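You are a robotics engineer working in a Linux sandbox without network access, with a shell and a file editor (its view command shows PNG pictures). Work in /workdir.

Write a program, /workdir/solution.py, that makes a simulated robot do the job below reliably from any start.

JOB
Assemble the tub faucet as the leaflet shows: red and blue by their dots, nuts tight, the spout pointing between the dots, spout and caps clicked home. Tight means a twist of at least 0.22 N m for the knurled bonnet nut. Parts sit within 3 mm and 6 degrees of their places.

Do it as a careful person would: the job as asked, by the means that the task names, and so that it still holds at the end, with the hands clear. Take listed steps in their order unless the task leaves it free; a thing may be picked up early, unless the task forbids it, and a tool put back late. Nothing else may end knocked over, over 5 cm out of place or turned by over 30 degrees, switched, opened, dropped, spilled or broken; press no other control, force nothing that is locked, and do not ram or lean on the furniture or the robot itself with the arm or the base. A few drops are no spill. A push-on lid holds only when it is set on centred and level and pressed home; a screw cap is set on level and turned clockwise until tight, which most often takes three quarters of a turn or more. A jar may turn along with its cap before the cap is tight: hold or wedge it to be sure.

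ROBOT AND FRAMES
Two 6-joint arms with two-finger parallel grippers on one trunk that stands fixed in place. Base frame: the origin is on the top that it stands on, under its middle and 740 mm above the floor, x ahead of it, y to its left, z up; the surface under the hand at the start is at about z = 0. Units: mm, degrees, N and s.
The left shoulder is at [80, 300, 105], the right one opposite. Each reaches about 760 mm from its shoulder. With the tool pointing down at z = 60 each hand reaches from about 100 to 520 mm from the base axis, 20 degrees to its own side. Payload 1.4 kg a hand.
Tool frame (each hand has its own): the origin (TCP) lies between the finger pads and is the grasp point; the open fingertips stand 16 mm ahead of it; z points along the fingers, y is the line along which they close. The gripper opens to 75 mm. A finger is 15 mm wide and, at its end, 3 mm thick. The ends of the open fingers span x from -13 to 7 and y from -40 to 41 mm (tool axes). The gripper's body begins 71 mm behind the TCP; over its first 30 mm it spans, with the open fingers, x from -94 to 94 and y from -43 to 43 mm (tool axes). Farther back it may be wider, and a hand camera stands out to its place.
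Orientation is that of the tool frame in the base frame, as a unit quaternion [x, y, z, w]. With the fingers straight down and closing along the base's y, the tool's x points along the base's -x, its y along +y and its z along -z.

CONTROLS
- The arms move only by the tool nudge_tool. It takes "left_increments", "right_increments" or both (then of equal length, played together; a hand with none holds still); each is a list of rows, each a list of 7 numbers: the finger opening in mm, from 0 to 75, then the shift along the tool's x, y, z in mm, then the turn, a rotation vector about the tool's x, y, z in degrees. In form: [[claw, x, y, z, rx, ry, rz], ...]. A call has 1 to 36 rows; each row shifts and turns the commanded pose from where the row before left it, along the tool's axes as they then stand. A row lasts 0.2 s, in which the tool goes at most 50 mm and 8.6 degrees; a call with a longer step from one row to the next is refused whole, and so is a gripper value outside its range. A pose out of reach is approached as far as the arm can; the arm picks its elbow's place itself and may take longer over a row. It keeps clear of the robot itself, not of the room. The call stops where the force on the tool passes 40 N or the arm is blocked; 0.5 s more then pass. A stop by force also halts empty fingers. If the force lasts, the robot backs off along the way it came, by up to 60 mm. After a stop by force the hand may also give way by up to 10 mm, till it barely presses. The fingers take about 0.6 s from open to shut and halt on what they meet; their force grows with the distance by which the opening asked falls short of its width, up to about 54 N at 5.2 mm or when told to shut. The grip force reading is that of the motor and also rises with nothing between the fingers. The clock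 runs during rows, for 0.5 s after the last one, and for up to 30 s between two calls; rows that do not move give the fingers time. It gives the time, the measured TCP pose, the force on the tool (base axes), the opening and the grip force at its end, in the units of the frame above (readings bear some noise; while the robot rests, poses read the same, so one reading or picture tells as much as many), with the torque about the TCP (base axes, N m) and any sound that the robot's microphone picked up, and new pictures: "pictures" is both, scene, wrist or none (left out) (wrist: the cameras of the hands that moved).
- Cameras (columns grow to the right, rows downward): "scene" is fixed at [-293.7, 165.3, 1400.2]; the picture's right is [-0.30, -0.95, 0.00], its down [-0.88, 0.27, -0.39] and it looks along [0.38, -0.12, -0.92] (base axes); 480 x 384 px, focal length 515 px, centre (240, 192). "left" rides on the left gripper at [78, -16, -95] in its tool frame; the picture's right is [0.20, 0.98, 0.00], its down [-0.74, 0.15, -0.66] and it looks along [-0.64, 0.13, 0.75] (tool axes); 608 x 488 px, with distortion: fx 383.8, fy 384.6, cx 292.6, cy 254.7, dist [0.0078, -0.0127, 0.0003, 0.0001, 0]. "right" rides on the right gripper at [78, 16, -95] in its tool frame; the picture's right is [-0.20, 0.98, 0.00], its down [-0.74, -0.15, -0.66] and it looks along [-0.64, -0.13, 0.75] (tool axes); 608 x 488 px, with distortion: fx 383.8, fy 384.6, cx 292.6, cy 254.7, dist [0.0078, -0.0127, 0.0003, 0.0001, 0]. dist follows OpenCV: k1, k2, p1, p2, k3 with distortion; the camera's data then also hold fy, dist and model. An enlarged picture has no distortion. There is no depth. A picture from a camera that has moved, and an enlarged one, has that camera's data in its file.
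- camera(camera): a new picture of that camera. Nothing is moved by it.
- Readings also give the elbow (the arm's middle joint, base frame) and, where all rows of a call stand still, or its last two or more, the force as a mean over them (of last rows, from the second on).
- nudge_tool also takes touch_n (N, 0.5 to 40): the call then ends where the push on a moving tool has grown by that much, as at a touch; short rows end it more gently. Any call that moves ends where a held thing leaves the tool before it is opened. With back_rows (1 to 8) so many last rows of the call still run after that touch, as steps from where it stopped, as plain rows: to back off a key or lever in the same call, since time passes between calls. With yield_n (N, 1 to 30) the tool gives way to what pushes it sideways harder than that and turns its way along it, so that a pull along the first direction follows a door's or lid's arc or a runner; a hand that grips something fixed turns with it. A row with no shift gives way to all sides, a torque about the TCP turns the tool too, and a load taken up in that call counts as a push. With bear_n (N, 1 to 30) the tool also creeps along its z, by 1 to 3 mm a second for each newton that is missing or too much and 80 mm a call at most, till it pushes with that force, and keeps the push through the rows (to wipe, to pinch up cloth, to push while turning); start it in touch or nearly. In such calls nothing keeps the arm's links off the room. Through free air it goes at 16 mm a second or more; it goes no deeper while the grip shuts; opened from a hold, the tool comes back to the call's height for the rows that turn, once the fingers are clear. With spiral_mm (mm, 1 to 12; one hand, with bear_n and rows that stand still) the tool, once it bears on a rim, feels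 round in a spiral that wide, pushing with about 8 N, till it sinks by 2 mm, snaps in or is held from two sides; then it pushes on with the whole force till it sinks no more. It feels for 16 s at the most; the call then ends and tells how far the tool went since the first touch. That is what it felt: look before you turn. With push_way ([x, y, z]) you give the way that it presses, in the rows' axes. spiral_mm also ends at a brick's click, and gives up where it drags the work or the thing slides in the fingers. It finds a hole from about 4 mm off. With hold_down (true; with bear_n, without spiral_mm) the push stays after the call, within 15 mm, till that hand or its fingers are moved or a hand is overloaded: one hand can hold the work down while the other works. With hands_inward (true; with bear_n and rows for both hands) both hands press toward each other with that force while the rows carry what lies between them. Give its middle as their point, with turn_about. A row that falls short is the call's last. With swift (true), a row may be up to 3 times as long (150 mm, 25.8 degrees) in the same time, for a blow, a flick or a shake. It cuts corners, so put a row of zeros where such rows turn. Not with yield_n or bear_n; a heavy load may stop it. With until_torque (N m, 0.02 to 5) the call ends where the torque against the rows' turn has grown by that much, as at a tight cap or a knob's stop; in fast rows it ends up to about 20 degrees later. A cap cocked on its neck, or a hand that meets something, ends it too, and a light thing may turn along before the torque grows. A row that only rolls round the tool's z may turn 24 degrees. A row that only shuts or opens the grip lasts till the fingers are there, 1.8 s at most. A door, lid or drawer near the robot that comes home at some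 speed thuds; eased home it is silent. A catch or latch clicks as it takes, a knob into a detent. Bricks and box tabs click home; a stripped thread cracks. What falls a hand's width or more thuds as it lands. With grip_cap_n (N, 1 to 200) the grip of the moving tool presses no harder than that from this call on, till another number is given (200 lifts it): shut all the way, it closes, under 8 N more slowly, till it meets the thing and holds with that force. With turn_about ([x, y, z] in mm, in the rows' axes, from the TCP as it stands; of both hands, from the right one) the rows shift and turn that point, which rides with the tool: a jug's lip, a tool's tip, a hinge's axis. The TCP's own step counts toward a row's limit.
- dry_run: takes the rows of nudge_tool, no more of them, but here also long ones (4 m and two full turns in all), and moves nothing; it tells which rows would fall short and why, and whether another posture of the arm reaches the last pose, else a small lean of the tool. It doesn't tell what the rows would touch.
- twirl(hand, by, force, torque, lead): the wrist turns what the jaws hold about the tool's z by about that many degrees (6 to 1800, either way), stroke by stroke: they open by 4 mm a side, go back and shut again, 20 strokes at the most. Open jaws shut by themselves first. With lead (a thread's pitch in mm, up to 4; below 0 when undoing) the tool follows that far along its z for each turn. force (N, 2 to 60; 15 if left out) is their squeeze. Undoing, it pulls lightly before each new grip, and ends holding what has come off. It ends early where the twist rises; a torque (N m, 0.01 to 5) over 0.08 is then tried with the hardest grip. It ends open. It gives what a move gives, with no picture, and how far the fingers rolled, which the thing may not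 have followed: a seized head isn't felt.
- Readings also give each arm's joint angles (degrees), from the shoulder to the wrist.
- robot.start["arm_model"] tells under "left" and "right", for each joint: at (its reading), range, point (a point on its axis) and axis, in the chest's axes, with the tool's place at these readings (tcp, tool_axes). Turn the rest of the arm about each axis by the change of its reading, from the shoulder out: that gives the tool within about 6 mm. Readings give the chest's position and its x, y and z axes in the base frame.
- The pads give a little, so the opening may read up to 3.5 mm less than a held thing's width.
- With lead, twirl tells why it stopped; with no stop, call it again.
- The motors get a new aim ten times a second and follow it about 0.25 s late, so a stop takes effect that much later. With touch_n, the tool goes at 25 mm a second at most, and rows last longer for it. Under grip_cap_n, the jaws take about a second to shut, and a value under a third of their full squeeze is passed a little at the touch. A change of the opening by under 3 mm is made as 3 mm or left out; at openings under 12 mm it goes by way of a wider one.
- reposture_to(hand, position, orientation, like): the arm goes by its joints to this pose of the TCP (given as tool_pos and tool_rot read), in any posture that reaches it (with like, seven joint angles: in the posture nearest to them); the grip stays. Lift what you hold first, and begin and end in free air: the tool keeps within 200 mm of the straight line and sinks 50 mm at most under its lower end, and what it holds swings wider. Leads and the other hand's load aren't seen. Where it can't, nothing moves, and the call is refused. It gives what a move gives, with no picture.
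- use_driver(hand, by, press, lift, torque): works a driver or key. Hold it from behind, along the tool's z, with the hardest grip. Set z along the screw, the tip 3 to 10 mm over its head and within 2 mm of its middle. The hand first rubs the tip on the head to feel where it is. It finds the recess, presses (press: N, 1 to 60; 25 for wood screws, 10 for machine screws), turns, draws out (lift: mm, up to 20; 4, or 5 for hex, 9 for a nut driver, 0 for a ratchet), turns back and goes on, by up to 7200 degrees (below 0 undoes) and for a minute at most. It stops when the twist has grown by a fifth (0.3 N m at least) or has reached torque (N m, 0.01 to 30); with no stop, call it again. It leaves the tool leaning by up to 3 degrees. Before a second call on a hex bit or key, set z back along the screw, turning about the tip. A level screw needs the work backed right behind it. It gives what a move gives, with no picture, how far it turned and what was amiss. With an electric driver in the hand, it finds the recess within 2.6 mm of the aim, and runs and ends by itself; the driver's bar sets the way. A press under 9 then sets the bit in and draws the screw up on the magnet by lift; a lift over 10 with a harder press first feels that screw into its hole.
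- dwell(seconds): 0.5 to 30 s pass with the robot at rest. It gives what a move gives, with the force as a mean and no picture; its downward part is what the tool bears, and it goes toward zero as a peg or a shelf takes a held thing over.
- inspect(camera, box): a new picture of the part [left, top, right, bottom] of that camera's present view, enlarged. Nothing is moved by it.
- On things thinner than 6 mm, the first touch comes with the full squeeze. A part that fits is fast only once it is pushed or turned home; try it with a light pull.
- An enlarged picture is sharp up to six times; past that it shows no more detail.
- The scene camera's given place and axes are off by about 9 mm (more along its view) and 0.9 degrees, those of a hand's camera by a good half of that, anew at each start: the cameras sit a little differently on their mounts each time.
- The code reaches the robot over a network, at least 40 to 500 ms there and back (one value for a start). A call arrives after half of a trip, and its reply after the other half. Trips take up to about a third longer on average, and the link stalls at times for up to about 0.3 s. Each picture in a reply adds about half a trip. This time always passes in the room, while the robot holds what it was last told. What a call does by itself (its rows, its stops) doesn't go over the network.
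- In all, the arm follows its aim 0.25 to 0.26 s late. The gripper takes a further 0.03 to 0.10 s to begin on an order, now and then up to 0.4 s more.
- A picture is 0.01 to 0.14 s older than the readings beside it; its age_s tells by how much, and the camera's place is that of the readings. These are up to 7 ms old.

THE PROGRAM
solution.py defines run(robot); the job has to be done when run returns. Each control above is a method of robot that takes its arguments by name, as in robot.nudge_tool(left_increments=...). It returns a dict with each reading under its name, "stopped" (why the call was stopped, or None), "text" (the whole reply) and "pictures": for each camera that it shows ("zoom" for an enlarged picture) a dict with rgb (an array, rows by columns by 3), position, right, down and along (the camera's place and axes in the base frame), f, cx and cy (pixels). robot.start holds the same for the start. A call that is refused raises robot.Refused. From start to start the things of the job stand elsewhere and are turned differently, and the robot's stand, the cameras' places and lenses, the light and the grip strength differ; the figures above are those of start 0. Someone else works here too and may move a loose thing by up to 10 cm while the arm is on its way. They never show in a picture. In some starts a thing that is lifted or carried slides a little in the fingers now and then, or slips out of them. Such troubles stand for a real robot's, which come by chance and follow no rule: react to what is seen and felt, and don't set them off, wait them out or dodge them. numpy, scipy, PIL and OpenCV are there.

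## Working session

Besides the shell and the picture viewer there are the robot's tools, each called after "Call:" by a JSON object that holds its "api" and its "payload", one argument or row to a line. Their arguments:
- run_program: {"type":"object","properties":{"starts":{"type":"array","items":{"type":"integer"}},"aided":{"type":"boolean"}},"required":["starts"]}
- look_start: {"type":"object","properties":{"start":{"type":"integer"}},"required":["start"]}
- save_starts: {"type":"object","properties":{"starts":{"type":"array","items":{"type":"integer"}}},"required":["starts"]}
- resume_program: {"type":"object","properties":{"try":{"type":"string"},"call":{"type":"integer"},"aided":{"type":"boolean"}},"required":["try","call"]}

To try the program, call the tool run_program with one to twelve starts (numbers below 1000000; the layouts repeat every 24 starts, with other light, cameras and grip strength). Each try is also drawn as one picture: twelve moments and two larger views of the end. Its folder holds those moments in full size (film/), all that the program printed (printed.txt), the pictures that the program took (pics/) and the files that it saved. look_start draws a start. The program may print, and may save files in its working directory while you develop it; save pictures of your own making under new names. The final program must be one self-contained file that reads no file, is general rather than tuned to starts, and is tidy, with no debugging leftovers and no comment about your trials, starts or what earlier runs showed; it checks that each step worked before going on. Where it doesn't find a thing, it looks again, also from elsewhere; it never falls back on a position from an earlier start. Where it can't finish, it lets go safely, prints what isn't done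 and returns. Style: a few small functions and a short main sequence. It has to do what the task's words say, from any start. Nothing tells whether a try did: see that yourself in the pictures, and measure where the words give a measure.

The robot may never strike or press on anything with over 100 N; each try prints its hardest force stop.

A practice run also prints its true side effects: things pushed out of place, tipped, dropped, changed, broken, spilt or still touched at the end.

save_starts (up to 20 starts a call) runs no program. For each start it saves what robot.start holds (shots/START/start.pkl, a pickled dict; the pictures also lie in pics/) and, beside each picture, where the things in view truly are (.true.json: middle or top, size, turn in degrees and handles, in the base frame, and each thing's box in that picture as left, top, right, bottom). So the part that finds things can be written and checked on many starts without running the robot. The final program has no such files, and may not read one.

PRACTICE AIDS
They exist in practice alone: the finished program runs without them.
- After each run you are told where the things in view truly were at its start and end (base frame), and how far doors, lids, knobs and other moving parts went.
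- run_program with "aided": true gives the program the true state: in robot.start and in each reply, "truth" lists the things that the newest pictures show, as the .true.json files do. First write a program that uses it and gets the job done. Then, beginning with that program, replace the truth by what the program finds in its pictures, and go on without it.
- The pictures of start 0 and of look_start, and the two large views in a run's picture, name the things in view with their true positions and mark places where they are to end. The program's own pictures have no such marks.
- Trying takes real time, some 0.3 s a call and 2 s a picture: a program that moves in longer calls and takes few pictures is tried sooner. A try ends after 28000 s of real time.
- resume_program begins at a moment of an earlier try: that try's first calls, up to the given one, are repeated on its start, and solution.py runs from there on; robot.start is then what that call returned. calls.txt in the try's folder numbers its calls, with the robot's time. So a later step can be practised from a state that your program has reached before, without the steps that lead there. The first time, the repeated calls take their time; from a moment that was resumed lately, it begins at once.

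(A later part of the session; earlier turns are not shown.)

```bash
cd /workdir && wc -l src/*.py dev.py exp_a.py && cat build.py
```

```text
   11 src/00_head.py
   96 src/10_kin.py
  169 src/20_arm.py
  130 src/25_shapes.py
  114 src/30_survey.py
  143 src/35_find.py
  132 src/40_room.py
   81 src/45_plan.py
   87 src/50_moves.py
  110 src/60_hands.py
   35 dev.py
   58 exp_a.py
 1166 total
import sys,glob
# usage: build.py [extra files appended] ; dev header unless --final
final='--final' in sys.argv
files=sorted(glob.glob('/workdir/src/*.py'))+[a for a in sys.argv[1:] if not a.startswith('--')]
txt='\n\n'.join(open(f).read().rstrip('\n')+'\n' for f in files)
open('/workdir/solution.py','w').write(txt)
compile(txt,'solution.py','exec');print(len(txt.splitlines()),'lines')
```

```bash
cd /workdir && cat src/00_head.py src/10_kin.py src/20_arm.py src/25_shapes.py
```

```text
"""Assembles the tub faucet in the leaflet's order."""
import itertools

import cv2
import numpy as np
from numpy.linalg import inv, norm
from scipy import ndimage
from scipy.sparse.csgraph import dijkstra
from scipy.spatial.transform import Rotation

cv2.setNumThreads(1)
# ---------------------------------------------------------------- kinematics
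# Joint angles are in degrees and count the same way on both arms. A pose is a 4 x 4 matrix.

UP = np.array([0.0, 0.0, 1.0])
BASE = {"left": np.array([60.0, 300.0, 0.0]), "right": np.array([60.0, -300.0, 0.0])}
MIRROR = {"left": np.array([-1, 1, 1, 1, -1, -1]), "right": np.ones(6)}
LINKS = ((2, (20, 0, 105)), (1, (0, 0, 264)), (1, (-60, 0, 245)), (1, (0, 0, 74)), (0, (0, 0, 0)), (2, (44, 0, 166.3)))
LOWEST = np.array([-148.0, -88, 2, -88, -88, -118])
HIGHEST = np.array([148.0, 118, 175, 88, 88, 118])


def unit(v):
    return v / np.linalg.norm(v, axis=-1, keepdims=True)


def shift(v):
    v = np.asarray(v, float)
    pose = np.tile(np.eye(4), v.shape[:-1] + (1, 1))
    pose[..., :3, 3] = v
    return pose


def spin(axis, degrees):
    angle = np.radians(degrees)
    pose = np.tile(np.eye(4), np.shape(angle) + (1, 1))
    i, j = (axis + 1) % 3, (axis + 2) % 3
    pose[..., i, i] = pose[..., j, j] = np.cos(angle)
    pose[..., j, i] = np.sin(angle)
    pose[..., i, j] = -np.sin(angle)
    return pose


def twist(step):
    """The pose of a shift (mm) and a rotation vector (degrees)."""
    pose = shift(step[:3])
    pose[:3, :3] = Rotation.from_rotvec(step[3:], degrees=True).as_matrix()
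    return pose


def step_between(a, b):
    step = inv(a) @ b
    return np.concatenate([step[..., :3, 3], Rotation.from_matrix(step[..., :3, :3]).as_rotvec(degrees=True)], -1)


def apply(pose, points):
    return np.asarray(points, float) @ np.swapaxes(pose[..., :3, :3], -1, -2) + (
        pose[:3, 3] if pose.ndim == 2 else pose[..., None, :3, 3])


def chain(hand, q):
    """The frames at the six joints and at the TCP."""
    frames = [shift(BASE[hand]) + np.zeros(np.shape(q)[:-1] + (4, 4))]
    for k, (axis, link) in enumerate(LINKS):
        frames.append(frames[-1] @ spin(axis, q[..., k]) @ shift(link))
    return frames


def forward(hand, q):
    return chain(hand, q)[-1]


def jacobian(hand, q, point):
    """How a point on the hand shifts (mm) and the hand turns (radians) for each radian of each joint."""
    frames = chain(hand, q)
    axes = np.array([frame[:3, axis] for frame, (axis, _) in zip(frames, LINKS)])
    return np.vstack([np.cross(axes, point - np.array(frames)[:6, :3, 3]).T, axes.T])


def backward(hand, pose):
    """The joint angles that give a TCP pose; NaN beyond the arm's length."""
    wrist = (pose @ shift(-np.array(LINKS[5][1])))[..., :3, 3] - BASE[hand]
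    swing = np.degrees(np.arctan2(wrist[..., 1], wrist[..., 0]))
    turned = spin(2, -swing) @ pose
    slope = np.arctan2(turned[..., 0, 2], turned[..., 2, 2]) % (2 * np.pi)
    out = np.hypot(wrist[..., 0], wrist[..., 1]) - 20 - 74 * np.sin(slope)
    high = wrist[..., 2] - 105 - 74 * np.cos(slope)
    upper, fore = 264.0, np.hypot(60, 245)
    cosine = (out ** 2 + high ** 2 - upper ** 2 - fore ** 2) / (2 * upper * fore)
    bend = np.arccos(np.where(abs(cosine) <= 1, cosine, np.nan))
    shoulder = np.arctan2(out, high) - np.arctan2(fore * np.sin(bend), upper + fore * np.cos(bend))
    elbow = bend + np.arctan2(60, 245)
    rest = [shoulder, elbow, slope - shoulder - elbow, -np.arcsin(np.clip(turned[..., 1, 2], -1, 1)),
            np.arctan2(turned[..., 1, 0], turned[..., 1, 1])]
    return np.stack([swing] + [np.degrees(a) for a in rest], -1)


def slack(q):
    """Degrees left to the nearest joint limit; the elbow keeps further off its stretched posture."""
    room = np.minimum(q - LOWEST - [0, 0, 20, 0, 0, 0], HIGHEST - q).min(-1)
    return np.nan_to_num(room, nan=-99.0)


def picture_pose(picture):
    pose = shift(picture["position"])
    pose[:3, :3] = Rotation.from_matrix(np.array([picture[k] for k in ("right", "down", "along")]).T).as_matrix()
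    return pose
# ---------------------------------------------------------------- the arms

PLAY = np.array([0.165, 0.04, 0.03, 0.065, 0.07, 0.1])  # degrees by which a link trails its motor
FLEX = np.array([0.0, 0.05, 0.05, 0.3, 0.68, 0.45])  # degrees that a link gives for each N m
WEIGHTS = ((2, 14.4, (0, 0, -132)), (3, 9.6, (10, 0, -125)), (4, 8.5, (0, 0, -5)), (6, 8.8, (-39, 0, -76)))
FINGER = ((7, 0, 16), (7, 3, 16), (-3, 0, 16), (-3, 3, 16), (-45, 0, -30), (-45, 16, -30), (7, 0, -60), (7, 30, -55), (-45, 30, -55))
MIDDLE = {"left": np.array([340.0, 285, 100]), "right": np.array([340.0, -285, 100])}
WORKSPACE = np.array(list(itertools.product((-80.0, 80), (-120, 120), (-50, 50))))
PER_CALL = 36


class Trouble(Exception):
    """A step did not work out."""


def gravity_torque(hand, q):
    frames, torque = chain(hand, q), np.zeros(np.shape(q))
    for link, weight, place in WEIGHTS:
        middle = (frames[link] @ shift(place))[..., :3, 3]
        for k in range(1, link):
            axis, lever = frames[k][..., :3, LINKS[k][0]], middle - frames[k][..., :3, 3]
            torque[..., k] -= weight / 1000 * (axis[..., 0] * lever[..., 1] - axis[..., 1] * lever[..., 0])
    return torque


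class Arm:
    """One arm: its readings, its last aim, and how its hand and camera truly lie."""

    def __init__(self, robot, hand):
        self.robot, self.hand = robot, hand
        self.opening, self.held, self.other = 75.0, None, None
        self.note(robot.start)
        self.aim = self.q
        self.given_mount = inv(forward(hand, self.q)) @ picture_pose(robot.start["pictures"][hand])
        self.adjust(np.zeros(17))

    def note(self, reply):
        self.reply = reply
        place = np.array(reply[self.hand + "_tool_pos"], float)
        pose = shift(place)
        pose[:3, :3] = Rotation.from_quat(reply[self.hand + "_tool_rot"]).as_matrix()
        q = (np.delete(reply[self.hand + "_joint angles"], 2) - [0, 0, 0, 0, 90, 0]) * MIRROR[self.hand]
        now = forward(self.hand, q)
        miss = np.r_[place - now[:3, 3], Rotation.from_matrix(pose[:3, :3] @ now[:3, :3].T).as_rotvec()]
        trust = np.array([15.0, 15, 15, 1300, 1300, 1300])
        slopes = np.radians(jacobian(self.hand, q, place)) * trust[:, None]
        self.q = q + np.linalg.solve(slopes.T @ slopes + 30 ** 2 * np.eye(6), slopes.T @ (miss * trust))
        self.width = reply[self.hand + "_width"]

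    def adjust(self, values):
        """Takes offsets of five joints, of the camera's mount and of the footing.

        The readings are set up to be right on the whole, which gives most of the footing."""
        self.offsets = np.r_[0, values[:5]]
        self.mount = shift(values[5:8]) @ self.given_mount @ twist(np.r_[0, 0, 0, values[8:11]])
        q = backward(self.hand, shift(MIDDLE[self.hand] + WORKSPACE) @ spin(1, 180))
        true = forward(self.hand, q + self.offsets + FLEX * gravity_torque(self.hand, q))[:, :3, 3]
        turn = Rotation.align_vectors(WORKSPACE, true - true.mean(0))[0].as_rotvec(degrees=True)
        self.footing = shift(MIDDLE[self.hand]) @ twist(values[11:] + np.r_[0, 0, 0, turn]) @ shift(-true.mean(0))

    def bent(self, q):
        """The readings q of this moment, with the joints' play and the links' sag."""
        return q + FLEX * gravity_torque(self.hand, q) - PLAY * np.clip((self.aim - q) / 0.3, -1, 1)

    def pose_at(self, angles):
        return self.footing @ forward(self.hand, angles + self.offsets)

    def tcp(self):
        return self.pose_at(self.bent(self.q))

    def joints_for(self, pose):
        """The readings at which the TCP truly has this pose (or these poses)."""
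        q = backward(self.hand, inv(self.footing) @ pose) - self.offsets
        return q - FLEX * gravity_torque(self.hand, q)

    def rows(self, path):
        poses = forward(self.hand, np.array([self.aim] + list(path)))
        return [[float(self.opening)] + step.tolist() for step in step_between(poses[:-1], poses[1:])]

    def count(self, start, end, speed=1.0):
        """How many rows the way between two postures takes."""
        poses = forward(self.hand, np.linspace(start, end, 9))
        steps = step_between(poses[:-1], poses[1:])
        longest = max(norm(steps[:, :3], axis=1).max() / 48, norm(steps[:, 3:], axis=1).max() / 8.3)
        return max(1, int(np.ceil(8 * longest / speed)))

    def through(self, postures, speed=1.0):
        path, start = [], self.aim
        for end in postures:
            path += list(np.linspace(start, end, self.count(start, end, speed) + 1)[1:])
            start = end
        return path

    def resync(self, q=None):
        """Gives the arm an absolute aim, so that later rows start from a known one."""
        q = self.q if q is None else q
        pose = forward(self.hand, q)
        self.note(self.robot.reposture_to(hand=self.hand, position=pose[:3, 3].tolist(),
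                                          orientation=Rotation.from_matrix(pose[:3, :3]).as_quat().tolist()))
        self.aim = q

    def view(self, picture):
        """A picture of this hand's camera, with the place where the camera truly was."""
        q = backward(self.hand, picture_pose(picture) @ inv(self.given_mount))
        return View(picture, self, self.bent(q))


def play(paths, **options):
    """Plays equally long joint paths of one or both arms; returns the last reply."""
    length = len(next(iter(paths.values())))
    for first in range(0, length, PER_CALL):
        parts = {arm: path[first:first + PER_CALL] for arm, path in paths.items()}
        rows = {arm.hand + "_increments": arm.rows(part) for arm, part in parts.items()}
        reply = next(iter(paths)).robot.nudge_tool(**rows, **(options if first + PER_CALL >= length else {}))
        for arm, part in parts.items():
            arm.aim = part[-1]
            arm.note(reply)
        if reply["stopped"]:
            raise Trouble("a move was stopped: " + str(reply["stopped"]))
    return reply


class View:
    """A picture without distortion, and its camera."""

    def __init__(self, picture, arm, bent):
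        self.arm, self.bent = arm, bent
        self.lens = np.array([[picture["f"], 0, picture["cx"] - 0.5],
                              [0, picture.get("fy", picture["f"]), picture["cy"] - 0.5], [0, 0, 1]])
        self.rgb = np.ascontiguousarray(picture["rgb"], np.uint8)
        if "dist" in picture:
            self.rgb = cv2.undistort(self.rgb, self.lens, np.array(picture["dist"], float))
        self.width, self.load = arm.width, arm.held and apply(arm.held.hold, arm.held.shape[:, :3])
        self.place()

    def place(self):
        self.tcp = self.arm.pose_at(self.bent)
        self.pose = self.tcp @ self.arm.mount
        self.eye = self.pose[:3, 3]
        self.room = hand_mask(self)

    def project(self, points):
        seen = (np.asarray(points, float) - self.eye) @ self.pose[:3, :3] @ self.lens.T
        return seen[..., :2] / np.maximum(seen[..., 2:], 1.0)

    def rays(self, pixels):
        return unit(np.insert(np.asarray(pixels, float), 2, 1.0, -1) @ inv(self.lens).T @ self.pose[:3, :3].T)

    def on_level(self, pixels, z):
        rays = self.rays(pixels)
        return self.eye + rays * (z - self.eye[2]) / np.minimum(rays[..., 2:], -1e-3)

    def sample(self, pixels):
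        return cv2.remap(self.rgb, np.asarray(pixels, np.float32), None, cv2.INTER_LINEAR).astype(np.float32)

    def shows(self, pixels):
        """True for pixels in the picture that the hand itself does not hide."""
        column, row = np.moveaxis(np.clip(pixels, 0, np.array(self.room.shape[::-1]) - 1).astype(int), -1, 0)
        return self.room[row, column]


def hand_mask(view, margin=5, loaded=True):
    mask = np.pad(np.ones(np.array(view.rgb.shape[:2]) - 2, np.uint8), 1)
    finger = np.array(FINGER) + [0, view.width / 2, 0]
    parts = [finger, finger * [1, -1, 1], list(itertools.product((-94, 7), (-50, 50), (-62, -80)))]
    for corners in parts + ([view.load] if loaded and view.load is not None else []):
        pixels = view.project(apply(view.tcp, corners))
        cv2.fillConvexPoly(mask, cv2.convexHull(pixels.round().astype(np.int32)), 0)
    return cv2.erode(mask, np.ones((2 * margin + 1,) * 2, np.uint8)) > 0
# ---------------------------------------------------------------- shapes, and fitting them to pictures

DECK, RIM, POST_TOP, BOARD = 46.0, 66.0, 86.0, 20.0  # heights: plate, valve body, post, spout holder
VALVES = {"red": (-115.0, 0.0), "blue": (115.0, 0.0)}
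POST, PIN = (0.0, 12.0), (0.0, -69.7)  # on the plate, on the spout
SEAT = (0.0, 57.5, BOARD)  # the spout's place on its holder


def mesh(grid, crease=30.0):
    """The edges of a surface made of stacked loops, without the first and the last loop.

    A row holds an edge's middle, its span, the normals on both sides, and whether it is convex and sharp."""
    after = np.roll(grid, -1, 1)
    normals = unit(np.cross(after[1:] - grid[:-1], grid[1:] - after[:-1]))
    centres = (grid[1:] + grid[:-1] + after[1:] + after[:-1]) / 4
    loops = (grid[1:-1], after[1:-1], normals[:-1], normals[1:], centres[1:])
    seams = (grid[1:-2], grid[2:-1], np.roll(normals, 1, 1)[1:-1], normals[1:-1], centres[1:-1])
    a, b, first, second, beyond = [np.concatenate(pair).reshape(-1, 3) for pair in zip(loops, seams)]
    convex = (first * (beyond - a)).sum(1) < 1e-6
    sharp = (first * second).sum(1) < np.cos(np.radians(crease))
    return np.c_[(a + b) / 2, b - a, first, second, convex, sharp]


def lathe(profile, at=(0, 0), sides=32, crease=30.0):
    """A turned body from its (radius, height) profile."""
    profile = np.array(profile, float)
    rows = [np.linspace(a, b, int(abs(b[1] - a[1]) / 3) + 2)[1:] for a, b in zip(profile[1:-2], profile[2:-1])]
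    radius, height = np.vstack([profile[:2], *rows, profile[-1]]).T[..., None]
    angle = np.linspace(0, 2 * np.pi, sides, endpoint=False)
    return mesh(np.stack([at[0] + radius * np.cos(angle), at[1] + radius * np.sin(angle), height + 0 * angle], -1), crease)


def slab(length, width, top):
    """The far edges of a board's top."""
    corners = np.array([[1, 1], [-1, 1], [-1, -1], [1, -1], [1, 1]]) * [length / 2, width / 2]
    loop = np.vstack([np.linspace(a, b, 20, endpoint=False) for a, b in zip(corners, corners[1:])])
    return mesh(np.array([np.insert(loop * size, 2, z, 1) for size, z in ((1, top - 5), (1, top), (0.5, top))]), 100.0)


def arch():
    bend, around = np.meshgrid(np.radians(np.linspace(2, 152, 40)), np.linspace(0, 2 * np.pi, 32, endpoint=False), indexing="ij")
    boxy = (np.cos(around) ** 4 + np.sin(around) ** 4) ** -0.25
    radius = 69.2 + (9.6 - 1.55 * bend) * boxy * np.sin(around)
    across = (18.0 + 0.9 * bend) * boxy * np.cos(around)
    return mesh(np.stack([across, radius * np.cos(bend) - 68.7, radius * np.sin(bend) + 34.3], -1), 100.0)


def valve(at):
    return lathe([(9, DECK), (15.6, DECK), (15.6, RIM - 1), (14.6, RIM), (12.5, RIM), (11.5, RIM - 1), (11.5, DECK)], at, 24)


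def ring(radius, at, z):
    return lathe([(radius, z - 1), (radius, z), (1, z)], at, 20)


SHAPES = {
    "cartridge": lathe([(1, 0), (11, 0), (11, 25), (4, 25), (4, 79.5), (2.8, 81), (1, 81)], sides=24),
    "nut": lathe([(9, 0), (19.8, 0), (19.8, 21), (18.7, 22), (5.2, 22), (5.2, 15)]),
    "cover": lathe([(9, 0), (26, 0), (26, 2), (23.9, 6), (23.9, 36), (21.4, 39.6), (5, 41), (5, 35)], crease=28.0),
    "knob": lathe([(9, 0), (13.3, 0), (19.7, 6), (22.2, 15), (22.2, 22), (18.7, 30), (10, 36), (5, 36)], crease=100.0),
    "cap": lathe([(1, 0), (9, 0), (9, 11), (7, 13), (4, 13.8), (1, 14)], sides=24, crease=40.0),
    "flange": lathe([(12, 0), (27, 0), (27, 7.6), (23, 11), (10.9, 11), (10.9, 5)], crease=45.0),
    "button": lathe([(1, 0), (8.5, 0), (8.5, 14), (6.5, 16), (4, 16.8), (1, 17)], sides=24, crease=40.0),
    "spout": np.vstack([lathe([(9, 0), (20, 0), (20, 35), (18, 37), (9, 37)]), arch(),
                        lathe([(3, 108), (3, 112), (3, 119.5), (2, 120.5), (1, 120.5)], PIN, 16)]),
    "holder": np.vstack([slab(190, 175, BOARD)] + [ring(12, (x, 7.5), BOARD) for x in (-70, 70)]),
    "plate": np.vstack([slab(360, 110, DECK), lathe([(5, DECK), (10, DECK), (10, POST_TOP - 2.5), (7.5, POST_TOP), (1, POST_TOP)], POST)]
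                       + [part for at in VALVES.values() for part in (valve(at), ring(7.5, (at[0], -42), DECK))]),
}
SHAPES["holder"] = np.vstack([SHAPES["holder"], SHAPES["spout"] + np.r_[SEAT, np.zeros(11)]])
TONES = np.array([[0.4, 0.5, 0.1], [2.0, -2.0, 0.0], [-0.7, -0.7, 1.4]], np.float32) / 6  # brightness and two hues


def outline(shape, pose, view):
    """The edges that a view shows of a shape: their middles, their pixels, normals there, and weights."""
    toward = apply(inv(pose), view.eye) - shape[:, :3]
    first, second = (toward * shape[:, 6:9]).sum(1) > 0, (toward * shape[:, 9:12]).sum(1) > 0
    shown = shape[((first != second) & (shape[:, 12] > 0)) | (first & second & (shape[:, 13] > 0))]
    pixels, ends = [view.project(apply(pose, shown[:, :3] + k * shown[:, 3:6])) for k in (0, 0.1)]
    keep = view.shows(pixels) & (norm(ends - pixels, axis=1) > 0.03)
    along = (ends - pixels)[keep]
    return shown[keep, :3], pixels[keep], unit(along[:, ::-1] * [1, -1]), np.minimum(norm(along, axis=1) * 2.5, 1.0)


def edges_near(view, pixels, normals, reach):
    """How far along each normal the likeliest edge lies (pixels), and how clear it is (0 to 1)."""
    steps = np.arange(-int(reach) - 3, int(reach) + 4)
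    line = pixels[:, None] + normals[:, None] * steps[:, None]
    sideways = (normals[:, ::-1] * [1, -1])[:, None]
    colours = sum(view.sample(line + side * sideways) for side in (-1, 0, 1)) / 3
    tones = np.sqrt(colours + 10) @ TONES.T
    slope = norm(tones[:, 2:] - tones[:, :-2], axis=2)
    before, here, after = slope[:, :-2], slope[:, 1:-1], slope[:, 2:]
    clear = (here >= before) * (here > after) * here ** 2 / (here ** 2 + 0.15 ** 2)
    best = np.arange(len(pixels)), (clear * here ** 0.25 * np.exp(-(steps[2:-2] / reach) ** 2)).argmax(1)
    between = (after - before)[best] / np.maximum(2 * (2 * here - before - after)[best], 1e-4)
    return steps[2:-2][best[1]] + np.clip(between, -0.5, 0.5), clear[best]


def fit(shape, pose, views, freedom, reaches=(6.0, 4.0, 2.5, 1.5, 1.0, 1.0), frame=None):
    """Shifts and turns a shape onto the edges in the views; returns its pose and how well each view agrees.

    freedom tells by how much (mm, degrees) it may be off along and about the axes of frame; reaches are in mm."""
    frame = pose if frame is None else frame
    tie, free = inv(frame) @ pose, np.flatnonzero(freedom)
    stiff = np.diag(np.array(freedom, float)[free] ** -2.0)
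    step, agreement = np.zeros(6), np.zeros((len(views), 2))
    for reach in reaches:
        pose = frame @ twist(step) @ tie
        nudged = np.array([frame @ twist(step + 0.1 * np.eye(6)[k]) @ tie for k in free])
        normal, pull = stiff.copy(), -stiff @ step[free]
        for k, view in enumerate(views):
            points, pixels, normals, weights = outline(shape, pose, view)
            if len(points) < 6:
                agreement[k] = 0
                continue
            span = max(1.5, reach * view.lens[0, 0] / norm(apply(pose, points.mean(0)) - view.eye))
            offsets, clear = edges_near(view, pixels, normals, span)
            slopes = ((view.project(apply(nudged, points)) - pixels) * normals).sum(-1) / 0.1
            agreeing = weights * clear / (1 + (1.5 * offsets / span) ** 2) ** 2
            agreement[k] = agreeing.sum(), weights.sum()
            trust = agreeing * min(1.0, 60 / weights.sum()) / (0.5 * span) ** 2
            normal += slopes * trust @ slopes.T
            pull += slopes * trust @ offsets
        step[free] += np.linalg.solve(normal, pull)
    return frame @ twist(step) @ tie, agreement


def rating(agreement):
    return agreement[:, 0].sum() / (agreement[:, 1].sum() + 5)
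```

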